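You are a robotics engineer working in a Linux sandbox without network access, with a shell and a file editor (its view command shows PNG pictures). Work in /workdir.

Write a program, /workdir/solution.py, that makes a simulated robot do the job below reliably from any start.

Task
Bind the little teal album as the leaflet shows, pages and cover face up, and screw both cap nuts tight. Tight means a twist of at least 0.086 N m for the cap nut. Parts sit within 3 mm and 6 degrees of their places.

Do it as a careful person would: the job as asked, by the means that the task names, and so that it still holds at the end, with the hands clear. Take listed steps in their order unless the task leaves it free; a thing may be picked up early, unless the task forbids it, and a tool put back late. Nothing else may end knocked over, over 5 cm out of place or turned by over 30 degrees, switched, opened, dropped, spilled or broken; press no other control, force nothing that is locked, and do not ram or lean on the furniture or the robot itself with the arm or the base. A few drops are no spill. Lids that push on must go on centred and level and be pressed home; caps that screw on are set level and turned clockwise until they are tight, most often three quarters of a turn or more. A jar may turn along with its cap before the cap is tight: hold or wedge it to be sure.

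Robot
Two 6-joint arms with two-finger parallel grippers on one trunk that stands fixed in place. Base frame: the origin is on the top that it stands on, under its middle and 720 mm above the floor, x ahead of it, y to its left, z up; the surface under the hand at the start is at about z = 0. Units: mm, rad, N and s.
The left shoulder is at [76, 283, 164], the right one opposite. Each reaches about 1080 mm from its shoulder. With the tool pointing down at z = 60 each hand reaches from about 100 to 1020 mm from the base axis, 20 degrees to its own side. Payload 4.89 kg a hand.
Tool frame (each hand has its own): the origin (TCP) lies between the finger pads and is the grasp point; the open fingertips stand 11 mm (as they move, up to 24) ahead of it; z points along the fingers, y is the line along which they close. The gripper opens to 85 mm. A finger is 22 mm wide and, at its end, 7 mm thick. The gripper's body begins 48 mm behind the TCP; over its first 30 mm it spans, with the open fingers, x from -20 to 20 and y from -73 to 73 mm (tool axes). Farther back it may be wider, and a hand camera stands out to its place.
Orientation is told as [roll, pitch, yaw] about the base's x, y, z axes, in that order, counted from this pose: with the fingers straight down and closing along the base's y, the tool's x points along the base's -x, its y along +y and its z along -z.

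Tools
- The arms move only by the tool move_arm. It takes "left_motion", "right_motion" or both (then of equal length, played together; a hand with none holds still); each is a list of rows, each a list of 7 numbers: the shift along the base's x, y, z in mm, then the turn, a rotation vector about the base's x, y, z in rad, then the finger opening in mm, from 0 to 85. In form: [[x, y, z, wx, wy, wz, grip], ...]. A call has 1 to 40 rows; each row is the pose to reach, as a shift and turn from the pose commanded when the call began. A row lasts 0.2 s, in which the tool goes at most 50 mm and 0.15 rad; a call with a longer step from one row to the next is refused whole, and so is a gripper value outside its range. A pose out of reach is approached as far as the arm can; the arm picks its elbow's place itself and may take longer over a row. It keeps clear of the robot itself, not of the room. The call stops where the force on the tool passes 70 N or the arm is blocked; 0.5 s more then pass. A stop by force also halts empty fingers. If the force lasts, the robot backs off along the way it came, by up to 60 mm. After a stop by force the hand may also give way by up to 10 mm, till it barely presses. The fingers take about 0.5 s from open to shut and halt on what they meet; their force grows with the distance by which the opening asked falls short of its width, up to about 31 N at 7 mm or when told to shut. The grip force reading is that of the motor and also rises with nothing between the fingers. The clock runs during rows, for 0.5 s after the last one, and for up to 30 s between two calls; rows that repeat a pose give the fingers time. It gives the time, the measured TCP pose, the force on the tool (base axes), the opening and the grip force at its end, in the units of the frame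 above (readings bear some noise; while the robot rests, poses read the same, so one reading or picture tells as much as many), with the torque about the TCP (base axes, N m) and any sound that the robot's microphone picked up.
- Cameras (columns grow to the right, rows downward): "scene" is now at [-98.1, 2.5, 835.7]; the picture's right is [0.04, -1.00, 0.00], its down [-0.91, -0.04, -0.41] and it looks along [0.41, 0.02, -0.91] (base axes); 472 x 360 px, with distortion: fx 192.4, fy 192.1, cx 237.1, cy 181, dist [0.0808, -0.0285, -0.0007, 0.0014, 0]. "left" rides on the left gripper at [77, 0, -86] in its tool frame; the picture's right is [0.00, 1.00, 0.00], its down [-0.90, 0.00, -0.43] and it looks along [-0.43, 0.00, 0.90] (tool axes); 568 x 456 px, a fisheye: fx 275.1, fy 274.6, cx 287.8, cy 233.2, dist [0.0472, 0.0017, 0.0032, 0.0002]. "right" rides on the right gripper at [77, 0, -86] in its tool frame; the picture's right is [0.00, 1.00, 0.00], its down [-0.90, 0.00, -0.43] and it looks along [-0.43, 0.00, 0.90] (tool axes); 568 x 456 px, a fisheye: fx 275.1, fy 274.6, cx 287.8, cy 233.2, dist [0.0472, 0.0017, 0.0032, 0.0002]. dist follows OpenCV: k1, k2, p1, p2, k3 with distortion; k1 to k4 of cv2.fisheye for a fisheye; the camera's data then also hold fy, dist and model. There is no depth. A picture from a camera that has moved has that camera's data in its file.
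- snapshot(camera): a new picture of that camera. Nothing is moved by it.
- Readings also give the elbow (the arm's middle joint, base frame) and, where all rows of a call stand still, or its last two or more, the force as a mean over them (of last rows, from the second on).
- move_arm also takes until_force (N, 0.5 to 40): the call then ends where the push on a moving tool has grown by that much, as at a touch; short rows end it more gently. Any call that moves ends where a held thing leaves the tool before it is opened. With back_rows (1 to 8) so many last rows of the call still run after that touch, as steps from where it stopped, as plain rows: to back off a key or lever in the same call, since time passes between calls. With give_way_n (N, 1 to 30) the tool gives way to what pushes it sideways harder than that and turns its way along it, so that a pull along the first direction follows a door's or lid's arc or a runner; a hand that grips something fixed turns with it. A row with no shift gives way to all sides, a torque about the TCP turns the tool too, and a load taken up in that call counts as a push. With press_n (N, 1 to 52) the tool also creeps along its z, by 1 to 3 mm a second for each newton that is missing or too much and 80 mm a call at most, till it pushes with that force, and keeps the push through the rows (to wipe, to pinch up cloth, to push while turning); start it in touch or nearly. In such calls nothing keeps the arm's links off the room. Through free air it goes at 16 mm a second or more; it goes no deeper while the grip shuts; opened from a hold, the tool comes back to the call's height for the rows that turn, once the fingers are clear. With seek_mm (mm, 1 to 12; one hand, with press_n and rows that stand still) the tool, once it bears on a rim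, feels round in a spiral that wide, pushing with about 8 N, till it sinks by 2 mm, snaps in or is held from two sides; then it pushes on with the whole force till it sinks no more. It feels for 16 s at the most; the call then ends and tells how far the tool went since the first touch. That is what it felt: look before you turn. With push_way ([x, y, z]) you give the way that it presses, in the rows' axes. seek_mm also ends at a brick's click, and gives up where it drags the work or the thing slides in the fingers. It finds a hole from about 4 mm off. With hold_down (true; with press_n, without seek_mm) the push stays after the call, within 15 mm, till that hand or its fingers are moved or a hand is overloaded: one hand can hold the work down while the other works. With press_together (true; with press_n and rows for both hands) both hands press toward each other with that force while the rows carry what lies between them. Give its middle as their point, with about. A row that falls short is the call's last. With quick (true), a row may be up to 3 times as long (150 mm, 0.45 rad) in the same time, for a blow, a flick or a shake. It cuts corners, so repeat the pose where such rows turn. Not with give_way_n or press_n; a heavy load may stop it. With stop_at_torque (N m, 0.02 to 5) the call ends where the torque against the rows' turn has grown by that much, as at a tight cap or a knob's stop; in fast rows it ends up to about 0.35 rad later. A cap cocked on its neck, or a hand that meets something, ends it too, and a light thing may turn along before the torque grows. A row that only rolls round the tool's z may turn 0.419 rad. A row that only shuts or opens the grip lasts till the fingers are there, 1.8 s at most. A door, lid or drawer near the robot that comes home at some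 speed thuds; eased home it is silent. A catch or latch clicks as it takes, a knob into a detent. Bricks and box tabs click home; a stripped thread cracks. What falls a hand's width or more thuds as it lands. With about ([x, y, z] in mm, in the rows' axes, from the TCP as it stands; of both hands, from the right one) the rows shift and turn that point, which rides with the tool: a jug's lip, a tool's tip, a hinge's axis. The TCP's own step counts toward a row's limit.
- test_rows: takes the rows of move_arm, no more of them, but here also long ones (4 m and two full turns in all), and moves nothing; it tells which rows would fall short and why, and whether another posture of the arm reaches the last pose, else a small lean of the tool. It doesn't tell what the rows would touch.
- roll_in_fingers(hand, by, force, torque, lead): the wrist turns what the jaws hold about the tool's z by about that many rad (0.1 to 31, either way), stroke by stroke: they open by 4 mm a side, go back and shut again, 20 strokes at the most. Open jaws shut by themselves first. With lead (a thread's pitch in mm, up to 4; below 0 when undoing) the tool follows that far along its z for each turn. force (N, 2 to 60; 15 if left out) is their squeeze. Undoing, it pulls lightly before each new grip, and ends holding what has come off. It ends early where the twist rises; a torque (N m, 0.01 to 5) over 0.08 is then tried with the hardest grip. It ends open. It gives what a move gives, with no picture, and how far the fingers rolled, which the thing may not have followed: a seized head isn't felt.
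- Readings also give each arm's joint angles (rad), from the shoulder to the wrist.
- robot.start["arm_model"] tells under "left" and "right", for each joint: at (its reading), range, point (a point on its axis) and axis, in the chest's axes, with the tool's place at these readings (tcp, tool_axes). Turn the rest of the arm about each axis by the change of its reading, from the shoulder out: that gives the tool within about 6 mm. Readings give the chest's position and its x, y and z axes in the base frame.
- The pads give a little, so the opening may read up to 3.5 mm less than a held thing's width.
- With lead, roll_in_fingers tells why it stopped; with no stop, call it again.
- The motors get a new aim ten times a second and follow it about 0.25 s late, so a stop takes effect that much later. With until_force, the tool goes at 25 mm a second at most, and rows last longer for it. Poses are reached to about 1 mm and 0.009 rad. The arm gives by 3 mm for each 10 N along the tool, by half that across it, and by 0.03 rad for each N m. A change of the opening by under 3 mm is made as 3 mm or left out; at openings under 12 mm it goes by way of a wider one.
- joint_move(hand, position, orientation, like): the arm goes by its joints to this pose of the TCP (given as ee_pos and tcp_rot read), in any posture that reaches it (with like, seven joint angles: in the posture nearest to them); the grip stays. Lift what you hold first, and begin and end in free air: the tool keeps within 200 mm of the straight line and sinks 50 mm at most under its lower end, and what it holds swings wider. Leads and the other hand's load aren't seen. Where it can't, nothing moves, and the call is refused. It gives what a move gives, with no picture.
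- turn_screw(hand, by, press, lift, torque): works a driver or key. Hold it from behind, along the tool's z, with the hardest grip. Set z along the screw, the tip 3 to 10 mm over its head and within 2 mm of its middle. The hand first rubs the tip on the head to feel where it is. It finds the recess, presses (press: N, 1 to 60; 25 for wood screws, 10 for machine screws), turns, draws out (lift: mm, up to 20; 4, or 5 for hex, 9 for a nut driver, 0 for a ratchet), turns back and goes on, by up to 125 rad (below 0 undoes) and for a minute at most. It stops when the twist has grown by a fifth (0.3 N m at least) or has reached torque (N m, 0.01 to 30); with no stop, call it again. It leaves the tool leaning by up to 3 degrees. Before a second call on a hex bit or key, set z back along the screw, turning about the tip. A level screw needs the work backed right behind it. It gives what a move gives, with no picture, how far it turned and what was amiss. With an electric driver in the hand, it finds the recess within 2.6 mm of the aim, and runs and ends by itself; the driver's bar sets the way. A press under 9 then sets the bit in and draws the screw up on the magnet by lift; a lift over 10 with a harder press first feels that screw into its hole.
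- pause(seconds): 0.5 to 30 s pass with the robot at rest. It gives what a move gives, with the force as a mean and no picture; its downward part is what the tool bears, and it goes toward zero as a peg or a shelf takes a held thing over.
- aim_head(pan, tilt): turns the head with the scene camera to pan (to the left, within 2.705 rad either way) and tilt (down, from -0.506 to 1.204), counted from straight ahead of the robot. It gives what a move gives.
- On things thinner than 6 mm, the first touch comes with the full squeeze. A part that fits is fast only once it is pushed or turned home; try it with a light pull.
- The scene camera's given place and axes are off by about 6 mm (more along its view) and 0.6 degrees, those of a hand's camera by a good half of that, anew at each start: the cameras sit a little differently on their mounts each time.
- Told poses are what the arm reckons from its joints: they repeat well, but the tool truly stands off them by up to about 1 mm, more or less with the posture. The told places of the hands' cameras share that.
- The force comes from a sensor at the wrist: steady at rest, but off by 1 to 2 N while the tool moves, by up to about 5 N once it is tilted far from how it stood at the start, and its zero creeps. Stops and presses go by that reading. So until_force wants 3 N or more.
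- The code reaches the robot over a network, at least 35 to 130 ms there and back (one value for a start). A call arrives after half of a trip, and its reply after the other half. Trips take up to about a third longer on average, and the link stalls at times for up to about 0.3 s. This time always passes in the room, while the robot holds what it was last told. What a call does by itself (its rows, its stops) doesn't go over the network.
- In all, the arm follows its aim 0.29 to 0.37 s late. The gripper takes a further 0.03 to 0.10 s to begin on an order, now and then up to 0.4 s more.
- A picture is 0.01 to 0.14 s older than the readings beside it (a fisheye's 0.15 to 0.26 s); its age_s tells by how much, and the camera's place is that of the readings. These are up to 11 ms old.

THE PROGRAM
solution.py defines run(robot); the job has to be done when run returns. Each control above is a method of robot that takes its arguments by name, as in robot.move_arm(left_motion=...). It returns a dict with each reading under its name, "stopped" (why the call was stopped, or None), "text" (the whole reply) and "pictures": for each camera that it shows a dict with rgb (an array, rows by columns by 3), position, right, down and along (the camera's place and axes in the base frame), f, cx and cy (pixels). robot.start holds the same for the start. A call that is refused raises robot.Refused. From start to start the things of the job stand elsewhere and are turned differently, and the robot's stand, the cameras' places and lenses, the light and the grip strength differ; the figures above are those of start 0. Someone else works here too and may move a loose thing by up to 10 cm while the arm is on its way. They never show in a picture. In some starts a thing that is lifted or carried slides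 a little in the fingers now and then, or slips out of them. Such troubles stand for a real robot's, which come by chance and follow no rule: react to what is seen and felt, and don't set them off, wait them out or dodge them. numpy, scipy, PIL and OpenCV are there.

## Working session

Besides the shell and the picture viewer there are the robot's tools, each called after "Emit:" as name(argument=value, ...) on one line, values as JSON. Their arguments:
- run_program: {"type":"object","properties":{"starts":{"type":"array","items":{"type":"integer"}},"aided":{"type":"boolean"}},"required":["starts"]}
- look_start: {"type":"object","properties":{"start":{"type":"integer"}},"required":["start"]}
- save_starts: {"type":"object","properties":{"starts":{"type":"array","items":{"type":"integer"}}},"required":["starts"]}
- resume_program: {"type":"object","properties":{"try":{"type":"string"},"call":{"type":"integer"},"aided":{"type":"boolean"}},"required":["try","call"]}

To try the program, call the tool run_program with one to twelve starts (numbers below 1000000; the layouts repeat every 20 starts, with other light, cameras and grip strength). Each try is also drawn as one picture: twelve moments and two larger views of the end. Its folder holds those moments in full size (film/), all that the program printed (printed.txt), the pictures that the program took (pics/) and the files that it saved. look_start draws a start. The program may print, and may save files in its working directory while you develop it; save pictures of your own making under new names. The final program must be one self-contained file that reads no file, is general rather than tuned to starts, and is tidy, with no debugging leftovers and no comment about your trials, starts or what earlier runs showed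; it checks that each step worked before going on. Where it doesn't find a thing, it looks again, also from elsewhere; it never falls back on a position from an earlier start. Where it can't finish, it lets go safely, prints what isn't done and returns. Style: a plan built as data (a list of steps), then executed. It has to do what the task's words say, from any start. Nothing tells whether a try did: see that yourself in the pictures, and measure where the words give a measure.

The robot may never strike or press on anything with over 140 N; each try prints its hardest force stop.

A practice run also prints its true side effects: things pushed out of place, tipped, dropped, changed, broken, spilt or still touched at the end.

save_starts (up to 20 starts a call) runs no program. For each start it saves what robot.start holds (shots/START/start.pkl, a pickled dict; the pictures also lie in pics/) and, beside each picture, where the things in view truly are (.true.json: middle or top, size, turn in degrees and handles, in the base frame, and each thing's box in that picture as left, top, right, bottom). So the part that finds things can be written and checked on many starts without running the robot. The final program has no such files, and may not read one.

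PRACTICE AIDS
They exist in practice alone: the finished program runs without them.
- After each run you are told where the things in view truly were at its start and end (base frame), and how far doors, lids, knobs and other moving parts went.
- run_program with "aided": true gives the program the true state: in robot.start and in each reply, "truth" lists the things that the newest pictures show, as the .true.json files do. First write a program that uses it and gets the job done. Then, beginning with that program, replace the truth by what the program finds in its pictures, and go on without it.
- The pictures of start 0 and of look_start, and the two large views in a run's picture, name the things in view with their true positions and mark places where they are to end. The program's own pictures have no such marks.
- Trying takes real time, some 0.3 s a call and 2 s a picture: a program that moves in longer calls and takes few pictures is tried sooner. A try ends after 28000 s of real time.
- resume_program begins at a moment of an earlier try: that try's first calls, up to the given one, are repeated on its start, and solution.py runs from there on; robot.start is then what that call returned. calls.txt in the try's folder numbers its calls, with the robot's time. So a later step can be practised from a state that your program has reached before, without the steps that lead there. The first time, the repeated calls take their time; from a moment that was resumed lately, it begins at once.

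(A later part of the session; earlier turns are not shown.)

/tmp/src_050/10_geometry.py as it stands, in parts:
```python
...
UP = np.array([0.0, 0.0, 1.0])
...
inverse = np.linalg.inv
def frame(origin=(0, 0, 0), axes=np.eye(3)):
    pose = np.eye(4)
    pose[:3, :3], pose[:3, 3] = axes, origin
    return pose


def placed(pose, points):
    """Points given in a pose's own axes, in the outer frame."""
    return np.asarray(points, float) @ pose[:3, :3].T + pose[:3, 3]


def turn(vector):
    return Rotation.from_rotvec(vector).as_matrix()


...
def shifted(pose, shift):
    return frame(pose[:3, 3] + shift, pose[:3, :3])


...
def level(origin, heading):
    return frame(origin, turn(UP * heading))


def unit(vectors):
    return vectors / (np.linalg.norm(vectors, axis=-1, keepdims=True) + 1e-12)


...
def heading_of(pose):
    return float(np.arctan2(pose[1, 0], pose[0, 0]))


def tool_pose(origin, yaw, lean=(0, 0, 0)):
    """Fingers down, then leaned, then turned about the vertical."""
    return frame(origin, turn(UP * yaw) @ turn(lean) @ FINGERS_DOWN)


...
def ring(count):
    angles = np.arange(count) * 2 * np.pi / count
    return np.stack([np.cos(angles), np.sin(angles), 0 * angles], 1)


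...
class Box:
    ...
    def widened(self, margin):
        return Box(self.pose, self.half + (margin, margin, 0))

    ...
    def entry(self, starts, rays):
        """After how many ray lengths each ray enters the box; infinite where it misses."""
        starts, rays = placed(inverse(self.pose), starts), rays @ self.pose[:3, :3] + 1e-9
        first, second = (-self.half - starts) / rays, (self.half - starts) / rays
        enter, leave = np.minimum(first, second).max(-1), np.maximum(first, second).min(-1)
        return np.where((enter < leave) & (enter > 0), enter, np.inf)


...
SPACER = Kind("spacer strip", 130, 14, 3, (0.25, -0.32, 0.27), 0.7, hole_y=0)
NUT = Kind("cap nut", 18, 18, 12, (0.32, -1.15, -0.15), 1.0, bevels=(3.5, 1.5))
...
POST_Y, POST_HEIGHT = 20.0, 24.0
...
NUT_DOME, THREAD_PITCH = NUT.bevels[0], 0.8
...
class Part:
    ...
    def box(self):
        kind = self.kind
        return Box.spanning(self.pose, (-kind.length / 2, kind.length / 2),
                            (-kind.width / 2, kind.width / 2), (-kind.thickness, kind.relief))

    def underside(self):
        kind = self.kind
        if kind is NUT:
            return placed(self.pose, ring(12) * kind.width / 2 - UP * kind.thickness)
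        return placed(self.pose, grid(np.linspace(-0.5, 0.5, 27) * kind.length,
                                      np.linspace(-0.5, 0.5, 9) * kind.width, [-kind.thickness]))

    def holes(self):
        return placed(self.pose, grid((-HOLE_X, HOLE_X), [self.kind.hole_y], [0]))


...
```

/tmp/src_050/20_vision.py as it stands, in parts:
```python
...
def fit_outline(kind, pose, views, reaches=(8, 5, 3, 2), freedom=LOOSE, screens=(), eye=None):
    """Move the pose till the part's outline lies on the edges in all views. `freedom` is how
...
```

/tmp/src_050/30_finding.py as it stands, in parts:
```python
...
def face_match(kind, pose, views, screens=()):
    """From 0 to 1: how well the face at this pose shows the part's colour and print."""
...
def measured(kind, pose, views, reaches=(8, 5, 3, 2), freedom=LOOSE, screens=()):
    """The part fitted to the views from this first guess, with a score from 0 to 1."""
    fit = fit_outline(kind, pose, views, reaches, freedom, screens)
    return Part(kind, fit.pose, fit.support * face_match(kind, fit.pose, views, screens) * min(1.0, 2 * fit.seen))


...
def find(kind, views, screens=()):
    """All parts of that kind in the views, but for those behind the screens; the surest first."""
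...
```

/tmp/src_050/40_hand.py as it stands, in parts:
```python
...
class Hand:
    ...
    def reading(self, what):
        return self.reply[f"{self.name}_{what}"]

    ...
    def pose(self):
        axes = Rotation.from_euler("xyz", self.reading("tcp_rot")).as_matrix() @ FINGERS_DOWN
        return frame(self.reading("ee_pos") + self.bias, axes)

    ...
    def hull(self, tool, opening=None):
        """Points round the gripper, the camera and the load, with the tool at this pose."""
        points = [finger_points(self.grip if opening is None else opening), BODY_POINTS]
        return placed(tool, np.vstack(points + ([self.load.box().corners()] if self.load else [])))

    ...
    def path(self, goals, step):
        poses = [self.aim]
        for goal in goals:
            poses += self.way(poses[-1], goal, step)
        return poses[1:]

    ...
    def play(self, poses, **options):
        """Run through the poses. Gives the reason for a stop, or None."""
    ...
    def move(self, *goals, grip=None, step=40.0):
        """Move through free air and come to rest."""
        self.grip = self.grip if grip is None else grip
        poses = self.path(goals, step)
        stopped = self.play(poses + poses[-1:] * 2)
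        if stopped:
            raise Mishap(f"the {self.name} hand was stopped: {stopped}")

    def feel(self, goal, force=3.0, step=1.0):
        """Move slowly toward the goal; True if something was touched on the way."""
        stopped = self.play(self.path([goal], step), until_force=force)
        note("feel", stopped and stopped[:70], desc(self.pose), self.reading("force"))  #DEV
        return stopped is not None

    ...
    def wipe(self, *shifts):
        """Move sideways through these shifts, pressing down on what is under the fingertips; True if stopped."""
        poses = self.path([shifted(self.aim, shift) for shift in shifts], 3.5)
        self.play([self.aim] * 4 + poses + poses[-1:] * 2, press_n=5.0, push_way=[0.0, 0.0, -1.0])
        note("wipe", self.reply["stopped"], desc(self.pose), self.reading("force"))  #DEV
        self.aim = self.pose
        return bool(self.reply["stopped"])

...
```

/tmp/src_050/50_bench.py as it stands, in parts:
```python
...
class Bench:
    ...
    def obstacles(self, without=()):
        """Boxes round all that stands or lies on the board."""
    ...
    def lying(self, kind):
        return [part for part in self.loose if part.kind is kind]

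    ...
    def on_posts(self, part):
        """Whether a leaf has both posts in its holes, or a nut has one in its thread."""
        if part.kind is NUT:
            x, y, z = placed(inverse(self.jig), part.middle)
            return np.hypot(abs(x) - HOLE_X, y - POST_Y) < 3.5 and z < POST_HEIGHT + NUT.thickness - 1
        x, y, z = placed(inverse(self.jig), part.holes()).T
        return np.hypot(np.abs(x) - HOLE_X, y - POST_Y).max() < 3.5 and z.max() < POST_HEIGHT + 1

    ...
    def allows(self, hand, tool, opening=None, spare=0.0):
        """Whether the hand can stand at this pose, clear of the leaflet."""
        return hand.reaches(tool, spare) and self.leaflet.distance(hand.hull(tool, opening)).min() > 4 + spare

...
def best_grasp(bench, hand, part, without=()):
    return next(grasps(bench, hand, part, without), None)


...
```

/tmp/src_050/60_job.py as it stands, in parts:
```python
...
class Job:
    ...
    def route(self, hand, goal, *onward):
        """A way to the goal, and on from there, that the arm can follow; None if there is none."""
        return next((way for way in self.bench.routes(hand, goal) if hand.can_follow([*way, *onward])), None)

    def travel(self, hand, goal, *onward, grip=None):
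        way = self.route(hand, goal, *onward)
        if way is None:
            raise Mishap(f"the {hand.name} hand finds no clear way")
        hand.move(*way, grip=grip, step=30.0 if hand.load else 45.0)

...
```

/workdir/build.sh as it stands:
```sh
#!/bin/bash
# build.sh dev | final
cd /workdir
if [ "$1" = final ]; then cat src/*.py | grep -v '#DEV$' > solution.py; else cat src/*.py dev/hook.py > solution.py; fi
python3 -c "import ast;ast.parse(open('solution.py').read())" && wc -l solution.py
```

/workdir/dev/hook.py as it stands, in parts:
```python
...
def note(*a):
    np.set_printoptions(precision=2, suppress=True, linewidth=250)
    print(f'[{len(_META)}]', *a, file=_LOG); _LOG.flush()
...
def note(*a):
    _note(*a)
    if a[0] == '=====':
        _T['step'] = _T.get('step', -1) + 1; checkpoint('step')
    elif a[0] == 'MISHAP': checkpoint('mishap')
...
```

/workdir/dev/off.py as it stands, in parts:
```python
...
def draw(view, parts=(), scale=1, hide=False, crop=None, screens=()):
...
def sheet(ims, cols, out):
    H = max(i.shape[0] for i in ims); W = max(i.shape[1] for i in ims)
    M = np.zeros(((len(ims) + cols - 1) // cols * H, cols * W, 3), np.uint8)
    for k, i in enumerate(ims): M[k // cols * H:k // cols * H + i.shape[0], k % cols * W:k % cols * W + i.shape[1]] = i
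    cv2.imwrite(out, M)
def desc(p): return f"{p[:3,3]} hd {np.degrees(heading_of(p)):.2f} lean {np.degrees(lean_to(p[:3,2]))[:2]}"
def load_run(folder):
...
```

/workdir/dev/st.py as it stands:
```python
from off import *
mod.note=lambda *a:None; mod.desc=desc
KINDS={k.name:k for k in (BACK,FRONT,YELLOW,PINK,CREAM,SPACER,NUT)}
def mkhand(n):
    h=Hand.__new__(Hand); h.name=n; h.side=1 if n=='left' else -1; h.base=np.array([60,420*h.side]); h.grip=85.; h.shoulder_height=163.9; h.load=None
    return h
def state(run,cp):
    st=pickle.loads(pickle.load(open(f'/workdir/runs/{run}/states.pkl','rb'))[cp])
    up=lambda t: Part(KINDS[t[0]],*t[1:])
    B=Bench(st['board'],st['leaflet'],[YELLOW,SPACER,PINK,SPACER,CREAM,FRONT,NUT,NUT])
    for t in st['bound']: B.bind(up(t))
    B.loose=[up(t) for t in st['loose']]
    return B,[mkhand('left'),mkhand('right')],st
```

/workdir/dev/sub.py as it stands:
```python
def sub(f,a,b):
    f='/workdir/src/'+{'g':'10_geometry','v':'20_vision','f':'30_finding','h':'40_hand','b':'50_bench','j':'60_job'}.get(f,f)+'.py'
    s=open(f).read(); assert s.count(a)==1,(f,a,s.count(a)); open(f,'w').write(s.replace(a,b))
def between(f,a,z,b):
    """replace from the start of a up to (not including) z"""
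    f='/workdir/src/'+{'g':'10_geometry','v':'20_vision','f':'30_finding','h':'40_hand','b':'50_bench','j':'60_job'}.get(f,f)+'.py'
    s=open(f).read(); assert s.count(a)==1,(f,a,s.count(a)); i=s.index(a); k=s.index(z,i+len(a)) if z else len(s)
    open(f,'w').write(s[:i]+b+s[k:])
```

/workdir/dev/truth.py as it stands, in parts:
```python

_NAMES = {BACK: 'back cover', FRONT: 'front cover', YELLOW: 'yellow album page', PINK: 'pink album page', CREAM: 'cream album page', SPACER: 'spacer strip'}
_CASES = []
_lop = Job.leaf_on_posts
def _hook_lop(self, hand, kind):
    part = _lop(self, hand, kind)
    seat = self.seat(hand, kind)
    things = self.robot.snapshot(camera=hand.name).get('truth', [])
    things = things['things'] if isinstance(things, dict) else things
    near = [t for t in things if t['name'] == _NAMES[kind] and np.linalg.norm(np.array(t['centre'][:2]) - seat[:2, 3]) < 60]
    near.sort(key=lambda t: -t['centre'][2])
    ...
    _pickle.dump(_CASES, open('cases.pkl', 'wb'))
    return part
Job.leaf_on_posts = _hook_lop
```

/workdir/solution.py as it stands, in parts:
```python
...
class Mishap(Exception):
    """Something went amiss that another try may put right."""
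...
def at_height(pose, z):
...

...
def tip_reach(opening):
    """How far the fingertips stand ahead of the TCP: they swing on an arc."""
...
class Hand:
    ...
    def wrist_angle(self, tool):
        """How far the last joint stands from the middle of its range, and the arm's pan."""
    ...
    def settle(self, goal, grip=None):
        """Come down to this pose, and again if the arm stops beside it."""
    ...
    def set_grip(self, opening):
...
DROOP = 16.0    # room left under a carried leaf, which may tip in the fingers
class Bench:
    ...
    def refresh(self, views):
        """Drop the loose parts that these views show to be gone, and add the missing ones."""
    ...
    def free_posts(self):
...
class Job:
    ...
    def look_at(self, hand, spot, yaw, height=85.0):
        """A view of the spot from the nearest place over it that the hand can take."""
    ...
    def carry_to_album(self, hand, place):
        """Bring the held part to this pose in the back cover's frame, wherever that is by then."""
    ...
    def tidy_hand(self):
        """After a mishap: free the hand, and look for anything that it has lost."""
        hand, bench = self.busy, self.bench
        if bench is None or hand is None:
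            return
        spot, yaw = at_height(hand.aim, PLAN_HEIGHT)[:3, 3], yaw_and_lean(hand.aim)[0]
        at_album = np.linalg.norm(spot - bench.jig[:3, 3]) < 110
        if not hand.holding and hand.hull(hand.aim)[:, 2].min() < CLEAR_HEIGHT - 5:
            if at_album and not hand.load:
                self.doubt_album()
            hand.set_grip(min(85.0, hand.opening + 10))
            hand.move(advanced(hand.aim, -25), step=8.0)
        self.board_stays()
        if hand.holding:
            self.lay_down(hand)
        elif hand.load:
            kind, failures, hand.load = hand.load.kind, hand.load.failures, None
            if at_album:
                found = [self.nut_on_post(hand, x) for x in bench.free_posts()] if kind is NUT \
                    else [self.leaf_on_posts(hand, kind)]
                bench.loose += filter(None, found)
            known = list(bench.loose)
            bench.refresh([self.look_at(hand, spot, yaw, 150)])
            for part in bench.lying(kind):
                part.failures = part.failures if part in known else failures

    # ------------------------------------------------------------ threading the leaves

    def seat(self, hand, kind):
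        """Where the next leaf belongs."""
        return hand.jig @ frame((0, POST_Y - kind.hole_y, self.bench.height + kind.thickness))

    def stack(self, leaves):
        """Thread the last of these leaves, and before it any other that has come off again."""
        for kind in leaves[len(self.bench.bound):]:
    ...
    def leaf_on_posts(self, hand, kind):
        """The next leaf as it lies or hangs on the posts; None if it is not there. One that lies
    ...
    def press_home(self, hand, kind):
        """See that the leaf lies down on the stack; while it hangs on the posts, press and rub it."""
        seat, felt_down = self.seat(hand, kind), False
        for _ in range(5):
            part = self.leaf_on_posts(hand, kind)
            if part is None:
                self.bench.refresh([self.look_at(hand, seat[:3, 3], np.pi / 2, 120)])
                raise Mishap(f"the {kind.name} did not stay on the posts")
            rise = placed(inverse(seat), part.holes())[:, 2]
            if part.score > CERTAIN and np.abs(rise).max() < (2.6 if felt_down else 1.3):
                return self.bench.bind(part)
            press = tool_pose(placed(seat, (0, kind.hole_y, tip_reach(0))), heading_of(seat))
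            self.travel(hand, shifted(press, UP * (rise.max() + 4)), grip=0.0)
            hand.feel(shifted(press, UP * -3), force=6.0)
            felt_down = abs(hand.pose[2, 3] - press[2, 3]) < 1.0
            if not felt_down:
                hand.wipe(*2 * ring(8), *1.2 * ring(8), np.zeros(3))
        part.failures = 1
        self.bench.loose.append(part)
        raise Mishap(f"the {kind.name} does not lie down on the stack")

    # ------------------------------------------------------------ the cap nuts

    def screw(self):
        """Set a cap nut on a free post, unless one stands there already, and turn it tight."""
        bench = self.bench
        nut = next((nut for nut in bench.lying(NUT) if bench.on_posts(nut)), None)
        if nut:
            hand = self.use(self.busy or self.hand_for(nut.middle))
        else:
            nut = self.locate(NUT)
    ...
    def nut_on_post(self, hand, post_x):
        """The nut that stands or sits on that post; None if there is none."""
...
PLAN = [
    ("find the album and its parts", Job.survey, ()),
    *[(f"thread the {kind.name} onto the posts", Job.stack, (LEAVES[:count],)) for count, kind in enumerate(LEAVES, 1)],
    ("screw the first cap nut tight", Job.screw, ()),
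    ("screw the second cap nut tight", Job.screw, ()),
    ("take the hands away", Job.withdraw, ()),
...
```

```bash
cd /workdir; cat > /tmp/t2.py <<'E'
import sys; sys.path.insert(0,'/workdir/dev')
from st import *
V,_=load_run('/workdir/runs/050_start57')
B,H,st=state('050_start57',13)
jig=st['hands'][1]['jig']
views=V[137:139]
ims=[]
for roll in (0,0.6,-0.6,0.9,-0.9,1.2,-1.2):
  for z in (0,):
    guess=jig@frame((0,POST_Y,POST_HEIGHT-1+z),turn((roll,0,0)))@frame(UP*3)
    for reaches in ((6,4,3,2),(9,7,5,3,2)):
        p=measured(SPACER,guess,views,reaches)
        f=fit_outline(SPACER,p.pose,views,(2,))
        print(roll,z,reaches,desc(p.pose),round(p.score,2),round(f.support,2),round(face_match(SPACER,p.pose,views),2),B.on_posts(p),placed(inverse(jig),p.holes()).ravel())
    if roll==1.2: ims=[draw(v,[(SPACER,p.pose)],2.5,crop=(700,600)) for v in views]
sheet(ims,2,'/workdir/a.png')
print([ (desc(p.pose),round(p.score,2)) for p in find(SPACER,V[137:140])])
E
python3 /tmp/t2.py
```

```text
0 0 (6, 4, 3, 2) [315.57 -62.65  40.12] hd -90.19 lean [-0.18 24.22] 0.27 0.41 0.65 False [-40.47  14.52  31.02  39.53  14.64  31.42]
0 0 (9, 7, 5, 3, 2) [321.85 -63.74  40.36] hd -90.19 lean [ 0.3  88.32] 0.0 0.48 0.0 False [-39.42  20.81  31.4   40.58  20.92  31.51]
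0.6 0 (6, 4, 3, 2) [316.88 -63.59  32.59] hd -90.12 lean [ -0.19 -50.46] 0.48 0.57 0.84 False [-39.54  15.78  23.61  40.46  15.99  23.77]
0.6 0 (9, 7, 5, 3, 2) [320.95 -60.09  24.23] hd -89.99 lean [  0.12 -73.61] 0.33 0.71 0.49 False [-43.07  19.75  15.54  36.93  20.14  15.11]
-0.6 0 (6, 4, 3, 2) [324.92 -66.14  32.62] hd -90.27 lean [ 0.01 54.41] 0.11 0.75 0.14 False [-37.03  23.94  23.46  42.97  23.94  23.98]
-0.6 0 (9, 7, 5, 3, 2) [324.9  -66.13  32.63] hd -90.28 lean [ 0.03 54.28] 0.11 0.74 0.14 False [-37.04  23.93  23.49  42.95  23.92  23.96]
0.9 0 (6, 4, 3, 2) [316.88 -66.01  32.62] hd -90.15 lean [ -0.16 -51.2 ] 0.41 0.56 0.74 True [-37.12  15.81  23.7   42.88  15.99  23.74]
0.9 0 (9, 7, 5, 3, 2) [320.49 -58.45  20.8 ] hd -92.15 lean [ -3.08 -94.54] 0.18 0.46 0.39 False [-44.61  20.79   9.41  35.19  18.18  14.38]
-0.9 0 (6, 4, 3, 2) [324.95 -66.14  32.63] hd -90.27 lean [ 0.01 54.66] 0.1 0.74 0.13 False [-37.04  23.97  23.48  42.96  23.98  23.98]
-0.9 0 (9, 7, 5, 3, 2) [324.94 -66.16  32.61] hd -90.28 lean [ 0.02 54.68] 0.1 0.74 0.14 False [-37.02  23.96  23.46  42.98  23.96  23.96]
1.2 0 (6, 4, 3, 2) [320.71 -62.54  32.13] hd -92.00 lean [ -2.87 -94.75] 0.19 0.46 0.44 False [-40.53  20.92  21.    39.3   18.51  25.46]
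1.2 0 (9, 7, 5, 3, 2) [318.97 -65.19  24.51] hd -90.04 lean [ -0.07 -90.01] 0.37 0.45 0.62 True [-37.95  17.83  15.79  42.05  18.15  15.42]
-1.2 0 (6, 4, 3, 2) [324.97 -66.11  32.63] hd -90.26 lean [ 0.02 54.97] 0.09 0.76 0.13 False [-37.07  23.99  23.49  42.93  24.01  23.97]
-1.2 0 (9, 7, 5, 3, 2) [321.21 -66.44  38.22] hd -86.46 lean [ 0.13 55.12] 0.07 0.66 0.12 False [-36.46  17.59  32.99  43.03  22.89  25.66]
[('[316.99 -35.65  15.73] hd 89.81 lean [ 0.34 38.23]', 0.37), ('[ 461.63 -190.84   13.17] hd 89.69 lean [ -0.58 -69.95]', 0.35), ('[ 461.78 -128.75   13.03] hd 89.86 lean [ -0.25 -69.67]', 0.33), ('[212.96  57.35  14.75] hd 89.32 lean [ 4.37 46.72]', 0.21), ('[ 209.91 -188.35    2.44] hd 90.04 lean [-0.62 -1.39]', 0.21)]
```

```bash
cd /workdir; cat > /tmp/e.py <<'E'
import sys; sys.path.insert(0,'/workdir/dev')
from sub import *
between('b','def rim_spots(part):',None,'''def rim_spots(part):
    """Spots on the part's upper rim, each with the level direction into the part and a cost."""
    kind = part.kind
    if kind is NUT:
        return [(placed(part.pose, -way * kind.width / 2 - UP * NUT_DOME), part.pose[:3, :3] @ way, 0)
                for way in ring(12)]
    ends = [((side * kind.length / 2, y, 0), -side * part.pose[:3, 0], cost) for side in (-1, 1)
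            for y, cost in (((-2, 0), (2, 0), (-4.5, 5), (4.5, 5), (0, 10)) if kind is SPACER
                            else ((0, 0), (-8, 17), (8, 17)))]
    edges = [((x, side * kind.width / 2, 0), -side * part.pose[:3, 1], 0.4 * abs(x))
             for side in (-1, 1) for x in (0, -41, 41, -54, 54)]
    # Pushed up or down its slope, a steep leaf could turn on its face.
    return [(placed(part.pose, spot), unit(way * (1, 1, 0)), cost) for spot, way, cost in ends + edges
            if kind is SPACER or abs(way[2]) < 0.3]


def pushes(bench, hand, part, tried):
    """Ways to push a part to where it can be grasped: the pose of the shut fingers and their shift.
    Short pushes come first, and those unlike the ones tried."""
    kind = part.kind
    boxes = bench.floors + [box.widened(1.5) for box in bench.obstacles([part]) if box.distance(part.middle) < 260]

    def swept(points, shift):
        return points + np.linspace(0, 1, 30)[:, None, None] * shift

    def helps(shift):
        """Whether the part can slide that far and then be grasped well."""
        sole = part.underside() + 1.5 * UP
        if any(box.distance(swept(sole, shift)).min() < min(0, box.distance(sole).min()) - 1 for box in boxes):
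            return False
        middle = (*(part.middle + shift)[:2], bench.board[2, 3] + kind.thickness)
        there = Part(kind, level(middle, heading_of(part.pose)))
        if any(box.distance(there.underside() + UP).min() < 0 for box in boxes):
            there.pose = shifted(part.pose, shift)
        grasp = best_grasp(bench, hand, there, [part])
        return grasp and grasp.cost < 1.7

    def fingers(spot, shift):
        """Poses behind the spot; behind one that is off the middle, the fingers keep to its outer side."""
        way, across = unit(shift), np.cross(UP, unit(shift))
        outward = across * np.sign(np.trunc((spot - part.middle) @ across))
        for pitch, turned in itertools.product((0, 0.35, -0.35), np.arange(4) * np.pi / 2):
            tool = tool_pose((0, 0, 0), np.arctan2(way[1], way[0]) + turned, (0, pitch, 0))
            points = hand.hull(tool, 0.0)
            tip = points[:, 2].min()
            low, lowest = (points[points[:, 2] < tip + rise] for rise in (16, 1))
            tool = shifted(tool, spot + UP * (60 - tip) - way * ((low @ way).max() + 4)
                           - across * (lowest @ across).mean() + outward * np.ptp(lowest @ across) / 2)
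            room = min(box.entry(swept(hand.hull(tool, 0.0), shift), -UP).min() for box in boxes)
            tool = shifted(tool, -UP * min(room - 0.8, 60 + kind.thickness + 2))
            if room > 60 + 0.6 * min(kind.thickness, 4) \\
                    and all(bench.allows(hand, shifted(tool, share * shift), 0.0, 3.0) for share in (0, 0.5, 1)):
                yield tool, shift

    options = [(distance + cost + 70 * sum(unit(old) @ way > 0.7 for old in tried), spot, (distance + 8) * way)
               for spot, way, cost in rim_spots(part) for distance in (20, 45, 75, 105)]
    options.sort(key=lambda option: option[0])
    for wary in (True, False):
        for cost, spot, shift in options:
            if next(fingers(spot, shift), None) and (not wary or cost < 210 and helps(shift - 8 * unit(shift))):
                yield from fingers(spot, shift)


''')
between('j','        for tool, shift, drags in','                self.pushed +=','''        for tool, shift in itertools.islice(pushes(self.bench, hand, part, self.pushed), 120):
            way = [shifted(tool, offset) for offset in (UP * 35, -UP, shift, shift + UP * 35)]
            if self.route(hand, *way):
                note("push", part.kind.name, desc(tool), "by", shift)  #DEV
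                self.travel(hand, *way, grip=0.0)
                if not hand.feel(shifted(tool, UP * 4), step=4.0) and not hand.feel(shifted(tool, UP * -1.5)):
                    hand.move(tool, step=4.0)    # there is no floor here: keep over what lies ahead
                blocked = hand.feel(shifted(hand.aim, shift), force=5.0, step=4.0)
                back = shifted(hand.aim, -3 * unit(shift))
                hand.move(back, shifted(back, UP * 35), step=8.0)
''')
between('h','    def wipe(self','    def roll(','''    def wipe(self, *shifts):
        """Move sideways through these shifts, pressing down on what is under the fingertips."""
        poses = self.path([shifted(self.aim, shift) for shift in shifts], 3.5)
        self.play([self.aim] * 4 + poses + poses[-1:] * 2, press_n=5.0, push_way=[0.0, 0.0, -1.0])
        note("wipe", self.reply["stopped"], desc(self.pose), self.reading("force"))  #DEV
        self.aim = self.pose

''')
E
python3 /tmp/e.py; cat > /tmp/t.py <<'E'
import sys; sys.path.insert(0,'/workdir/dev')
from st import *
import itertools
for run,cp in (('050_start32',14),('050_start32',19),('050_start52',10),('050_start52',16),('050_start67',16),('049_start51',14)):
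    B,H,st=state(run,cp)
    p=B.lying(SPACER)[0]; print(run,cp,desc(p.pose),desc(B.jig))
    h=H[1]; h.aim=tool_pose((300,0,200),0)
    t=time.time()
    for tool,shift in itertools.islice(pushes(B,h,p,[]),4): print('   ',h.name,desc(tool),shift,round(time.time()-t,1))
E
python3 /tmp/t.py
```

```text
050_start32 14 [338.63 -76.96  13.4 ] hd 89.92 lean [-0.61 15.39] [299.68 -63.69   9.9 ] hd -90.06 lean [0. 0.]
    right [347.66   3.02  31.34] hd 89.92 lean [-0.  0.] [ -0.07 -53.     0.  ] 25.4
    right [351.66   3.02  31.34] hd 179.92 lean [-0.  0.] [ -0.07 -53.     0.  ] 25.5
    right [347.66   3.02  31.34] hd -90.08 lean [-0.  0.] [ -0.07 -53.     0.  ] 25.5
    right [351.66   3.02  31.34] hd -0.08 lean [-0.  0.] [ -0.07 -53.     0.  ] 25.5
050_start32 19 [343.25 -62.94  14.3 ] hd 90.30 lean [2.16 8.19] [299.68 -63.69   9.9 ] hd -90.06 lean [0. 0.]
    right [ 352.65 -142.83   31.34] hd -89.70 lean [-0.  0.] [-0.28 53.    0.  ] 21.9
    right [ 356.65 -142.81   31.34] hd 0.30 lean [-0.  0.] [-0.28 53.    0.  ] 21.9
    right [ 352.65 -142.83   31.34] hd 90.30 lean [-0.  0.] [-0.28 53.    0.  ] 21.9
    right [ 356.65 -142.81   31.34] hd -179.70 lean [-0.  0.] [-0.28 53.    0.  ] 21.9
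050_start52 10 [339.1  -73.02  11.88] hd 90.03 lean [ 0.53 22.58] [299.22 -65.42   9.4 ] hd -89.97 lean [0. 0.]
    right [ 348.   -153.01   30.84] hd -89.97 lean [-0.  0.] [-0.02 28.    0.  ] 76.5
    right [ 352.   -153.     30.84] hd 0.03 lean [-0.  0.] [-0.02 28.    0.  ] 76.5
    right [ 348.   -153.01   30.84] hd 90.03 lean [-0.  0.] [-0.02 28.    0.  ] 76.5
    right [ 352.   -153.     30.84] hd -179.97 lean [-0.  0.] [-0.02 28.    0.  ] 76.5
050_start52 16 [341.7  -64.34  10.39] hd -90.03 lean [-0.27 12.93] [299.22 -65.42   9.4 ] hd -89.97 lean [0. 0.]
    right [342.02  15.66  33.18] hd -0.03 lean [  0.09 159.95] [  -0.06 -113.      0.  ] 62.1
    right [342.02  15.66  33.18] hd 179.97 lean [  0.09 159.95] [  -0.06 -113.      0.  ] 62.1
    right [350.69  15.65  30.84] hd 89.97 lean [-0.  0.] [  -0.06 -113.      0.  ] 63.6
    right [350.69  15.65  30.84] hd -90.03 lean [-0.  0.] [  -0.06 -113.      0.  ] 63.6
050_start67 16 [335.95 -70.91  11.49] hd -90.09 lean [0.5  4.93] [299.61 -64.28   9.2 ] hd -90.05 lean [-0.  0.]
    right [336.31   9.08  36.28] hd -0.09 lean [  0.26 159.95] [ -0.08 -53.    -0.  ] 11.5
    right [336.31   9.08  36.28] hd 179.91 lean [  0.26 159.95] [ -0.08 -53.    -0.  ] 11.5
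    right [345.07   9.07  30.64] hd 89.91 lean [-0.  0.] [ -0.08 -53.    -0.  ] 12.3
    right [349.07   9.07  30.64] hd 179.91 lean [-0.  0.] [ -0.08 -53.    -0.  ] 12.3
049_start51 14 [338.78 -57.3   11.88] hd 89.96 lean [ 0.03 17.53] [299.9  -65.33   9.2 ] hd -90.04 lean [0. 0.]
    right [ 347.63 -137.3    30.64] hd -90.04 lean [-0.  0.] [ 0.06 83.    0.  ] 23.0
    right [ 351.63 -137.31   30.64] hd -0.04 lean [-0.  0.] [ 0.06 83.    0.  ] 23.0
    right [ 347.63 -137.3    30.64] hd 89.96 lean [-0.  0.] [ 0.06 83.    0.  ] 23.0
    right [ 351.63 -137.31   30.64] hd 179.96 lean [-0.  0.] [ 0.06 83.    0.  ] 23.0
```

```bash
cd /workdir; cat > /tmp/e.py <<'E'
import sys; sys.path.insert(0,'/workdir/dev')
from sub import *
sub('b','''    def helps(shift):
        """Whether the part can slide that far and then be grasped well."""
        sole = part.underside() + 1.5 * UP
''','''    @cache
    def helps(*shift):
        """Whether the part can slide that far and then be grasped well."""
        sole = part.underside() + 1.5 * UP
''')
sub('b','helps(shift - 8 * unit(shift))','helps(*shift - 8 * unit(shift))')
between('j','''        elif hand.load:
            kind, failures''','    # ------------------------------------------------------------ threading','''        elif hand.load:
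            lost, hand.load, known = hand.load, None, list(bench.loose)
            if not self.look_for(hand, lost.kind, spot, yaw, at_album) and at_album and lost.kind is not NUT \\
                    and not self.press_spine(hand, bench.height):    # caught edgeways on the posts, it hardly shows
                self.look_for(hand, lost.kind, spot, yaw, at_album)
            for part in bench.lying(lost.kind):
                part.failures = part.failures if part in known else lost.failures

    def look_for(self, hand, kind, spot, yaw, at_album):
        """Look for a part that was lost over this spot; True if it is found."""
        bench = self.bench
        if at_album:
            found = [self.nut_on_post(hand, x) for x in bench.free_posts()] if kind is NUT \\
                else [self.leaf_on_posts(hand, kind)]
            bench.loose += filter(None, found)
        bench.refresh([self.look_at(hand, spot, yaw, 150)])
        return len(bench.lying(kind)) >= bench.wanted[kind]

''')
between('j','''            press = tool_pose(placed(seat''','        part.failures = 1','''            felt_down = self.press_spine(hand, self.bench.height + kind.thickness)
''')
sub('j','''    # ------------------------------------------------------------ the cap nuts
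''','''    def press_spine(self, hand, height):
        """Press between the posts. True if the stack is felt at this height; anything higher is rubbed down."""
        press = tool_pose(placed(hand.jig, (0, POST_Y, height + tip_reach(0))), heading_of(hand.jig))
        self.travel(hand, shifted(press, UP * (POST_HEIGHT + 12 - height)), grip=0.0)
        hand.feel(shifted(press, UP * -3), force=6.0)
        if abs(hand.pose[2, 3] - press[2, 3]) < 1.0:
            return True
        hand.wipe(*2 * ring(8), *1.2 * ring(8), np.zeros(3))
        return False

    # ------------------------------------------------------------ the cap nuts
''')
E
python3 /tmp/e.py; python3 /tmp/t.py | cut -c1-150
cat > dev/fall.py <<'E'

_lower = Job.lower_onto_posts
_N = {}
def _fall(self, hand):
    rng = _T.setdefault('rng', np.random.default_rng(int(abs(self.robot.start['left_ee_pos'][0]) * 10 + self.robot.start['pictures']['left']['f'] * 1000)))
    step = _T['step']; _N[step] = _N.get(step, 0) + 1
    load = hand.load; kind = load.kind
    if _N[step] > 2 or kind is not SPACER:
        return _lower(self, hand)
    seats = [self.seat(hand, kind) @ frame(axes=turn(UP * a)) for a in (0, np.pi)]
    seat = min(seats, key=lambda seat: abs(hand.wrist_angle(seat @ inverse(load.pose))[0]))
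    over = at_height(inverse(hand.jig) @ seat, POST_HEIGHT + kind.thickness + 2.5)
    if rng.random() < 0.5:
        off = frame((rng.uniform(-1.5, 1.5), rng.choice([-1, 1]) * rng.uniform(1.0, 3.5), rng.uniform(3, 28)))
    else:
        off = frame((rng.uniform(-15, 15), rng.uniform(3, 18), rng.uniform(15, 28)), turn(UP * rng.uniform(-0.05, 0.05)))
    note('FALL', desc(off))
    self.carry_to_album(hand, shifted(over, UP * (DROOP + 12)))
    goal = hand.jig @ frame(off[:3, 3]) @ over @ frame(axes=off[:3, :3])
    hand.settle(goal @ inverse(load.pose))
    hand.set_grip(kind.width + 8)
    raise Mishap('dropped on purpose')
Job.lower_onto_posts = _fall
del PLAN[5:9]
E
./build.sh dev && cat dev/truth.py dev/fall.py >> solution.py
```

```text
050_start32 14 [338.63 -76.96  13.4 ] hd 89.92 lean [-0.61 15.39] [299.68 -63.69   9.9 ] hd -90.06 lean [0. 0.]
    right [347.66   3.02  31.34] hd 89.92 lean [-0.  0.] [ -0.07 -53.     0.  ] 8.8
    right [351.66   3.02  31.34] hd 179.92 lean [-0.  0.] [ -0.07 -53.     0.  ] 8.8
    right [347.66   3.02  31.34] hd -90.08 lean [-0.  0.] [ -0.07 -53.     0.  ] 8.8
    right [351.66   3.02  31.34] hd -0.08 lean [-0.  0.] [ -0.07 -53.     0.  ] 8.9
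050_start32 19 [343.25 -62.94  14.3 ] hd 90.30 lean [2.16 8.19] [299.68 -63.69   9.9 ] hd -90.06 lean [0. 0.]
    right [ 352.65 -142.83   31.34] hd -89.70 lean [-0.  0.] [-0.28 53.    0.  ] 6.5
    right [ 356.65 -142.81   31.34] hd 0.30 lean [-0.  0.] [-0.28 53.    0.  ] 6.5
    right [ 352.65 -142.83   31.34] hd 90.30 lean [-0.  0.] [-0.28 53.    0.  ] 6.5
    right [ 356.65 -142.81   31.34] hd -179.70 lean [-0.  0.] [-0.28 53.    0.  ] 6.5
050_start52 10 [339.1  -73.02  11.88] hd 90.03 lean [ 0.53 22.58] [299.22 -65.42   9.4 ] hd -89.97 lean [0. 0.]
    right [ 348.   -153.01   30.84] hd -89.97 lean [-0.  0.] [-0.02 28.    0.  ] 21.7
    right [ 352.   -153.     30.84] hd 0.03 lean [-0.  0.] [-0.02 28.    0.  ] 21.7
    right [ 348.   -153.01   30.84] hd 90.03 lean [-0.  0.] [-0.02 28.    0.  ] 21.7
    right [ 352.   -153.     30.84] hd -179.97 lean [-0.  0.] [-0.02 28.    0.  ] 21.7
050_start52 16 [341.7  -64.34  10.39] hd -90.03 lean [-0.27 12.93] [299.22 -65.42   9.4 ] hd -89.97 lean [0. 0.]
    right [342.02  15.66  33.18] hd -0.03 lean [  0.09 159.95] [  -0.06 -113.      0.  ] 18.6
    right [342.02  15.66  33.18] hd 179.97 lean [  0.09 159.95] [  -0.06 -113.      0.  ] 18.6
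    right [350.69  15.65  30.84] hd 89.97 lean [-0.  0.] [  -0.06 -113.      0.  ] 18.7
    right [350.69  15.65  30.84] hd -90.03 lean [-0.  0.] [  -0.06 -113.      0.  ] 18.7
050_start67 16 [335.95 -70.91  11.49] hd -90.09 lean [0.5  4.93] [299.61 -64.28   9.2 ] hd -90.05 lean [-0.  0.]
    right [336.31   9.08  36.28] hd -0.09 lean [  0.26 159.95] [ -0.08 -53.    -0.  ] 6.0
    right [336.31   9.08  36.28] hd 179.91 lean [  0.26 159.95] [ -0.08 -53.    -0.  ] 6.0
    right [345.07   9.07  30.64] hd 89.91 lean [-0.  0.] [ -0.08 -53.    -0.  ] 6.1
    right [349.07   9.07  30.64] hd 179.91 lean [-0.  0.] [ -0.08 -53.    -0.  ] 6.1
049_start51 14 [338.78 -57.3   11.88] hd 89.96 lean [ 0.03 17.53] [299.9  -65.33   9.2 ] hd -90.04 lean [0. 0.]
    right [ 347.63 -137.3    30.64] hd -90.04 lean [-0.  0.] [ 0.06 83.    0.  ] 8.9
    right [ 351.63 -137.31   30.64] hd -0.04 lean [-0.  0.] [ 0.06 83.    0.  ] 8.9
    right [ 347.63 -137.3    30.64] hd 89.96 lean [-0.  0.] [ 0.06 83.    0.  ] 8.9
    right [ 351.63 -137.31   30.64] hd 179.96 lean [-0.  0.] [ 0.06 83.    0.  ] 8.9
2033 solution.py
```

```bash
cd /workdir; python3 - <<'E'
import sys; sys.path.insert(0,'/workdir/dev')
from sub import *
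sub('j','not hand.feel(shifted(tool, UP * -1.5))','not hand.feel(shifted(tool, UP * -2.6))')
sub('j','(UP * 35, -UP, shift, shift + UP * 35)','(UP * 35, UP * -2, shift, shift + UP * 35)')
E
./build.sh dev && cat dev/truth.py dev/fall.py >> solution.py
```

```text
2033 solution.py
```

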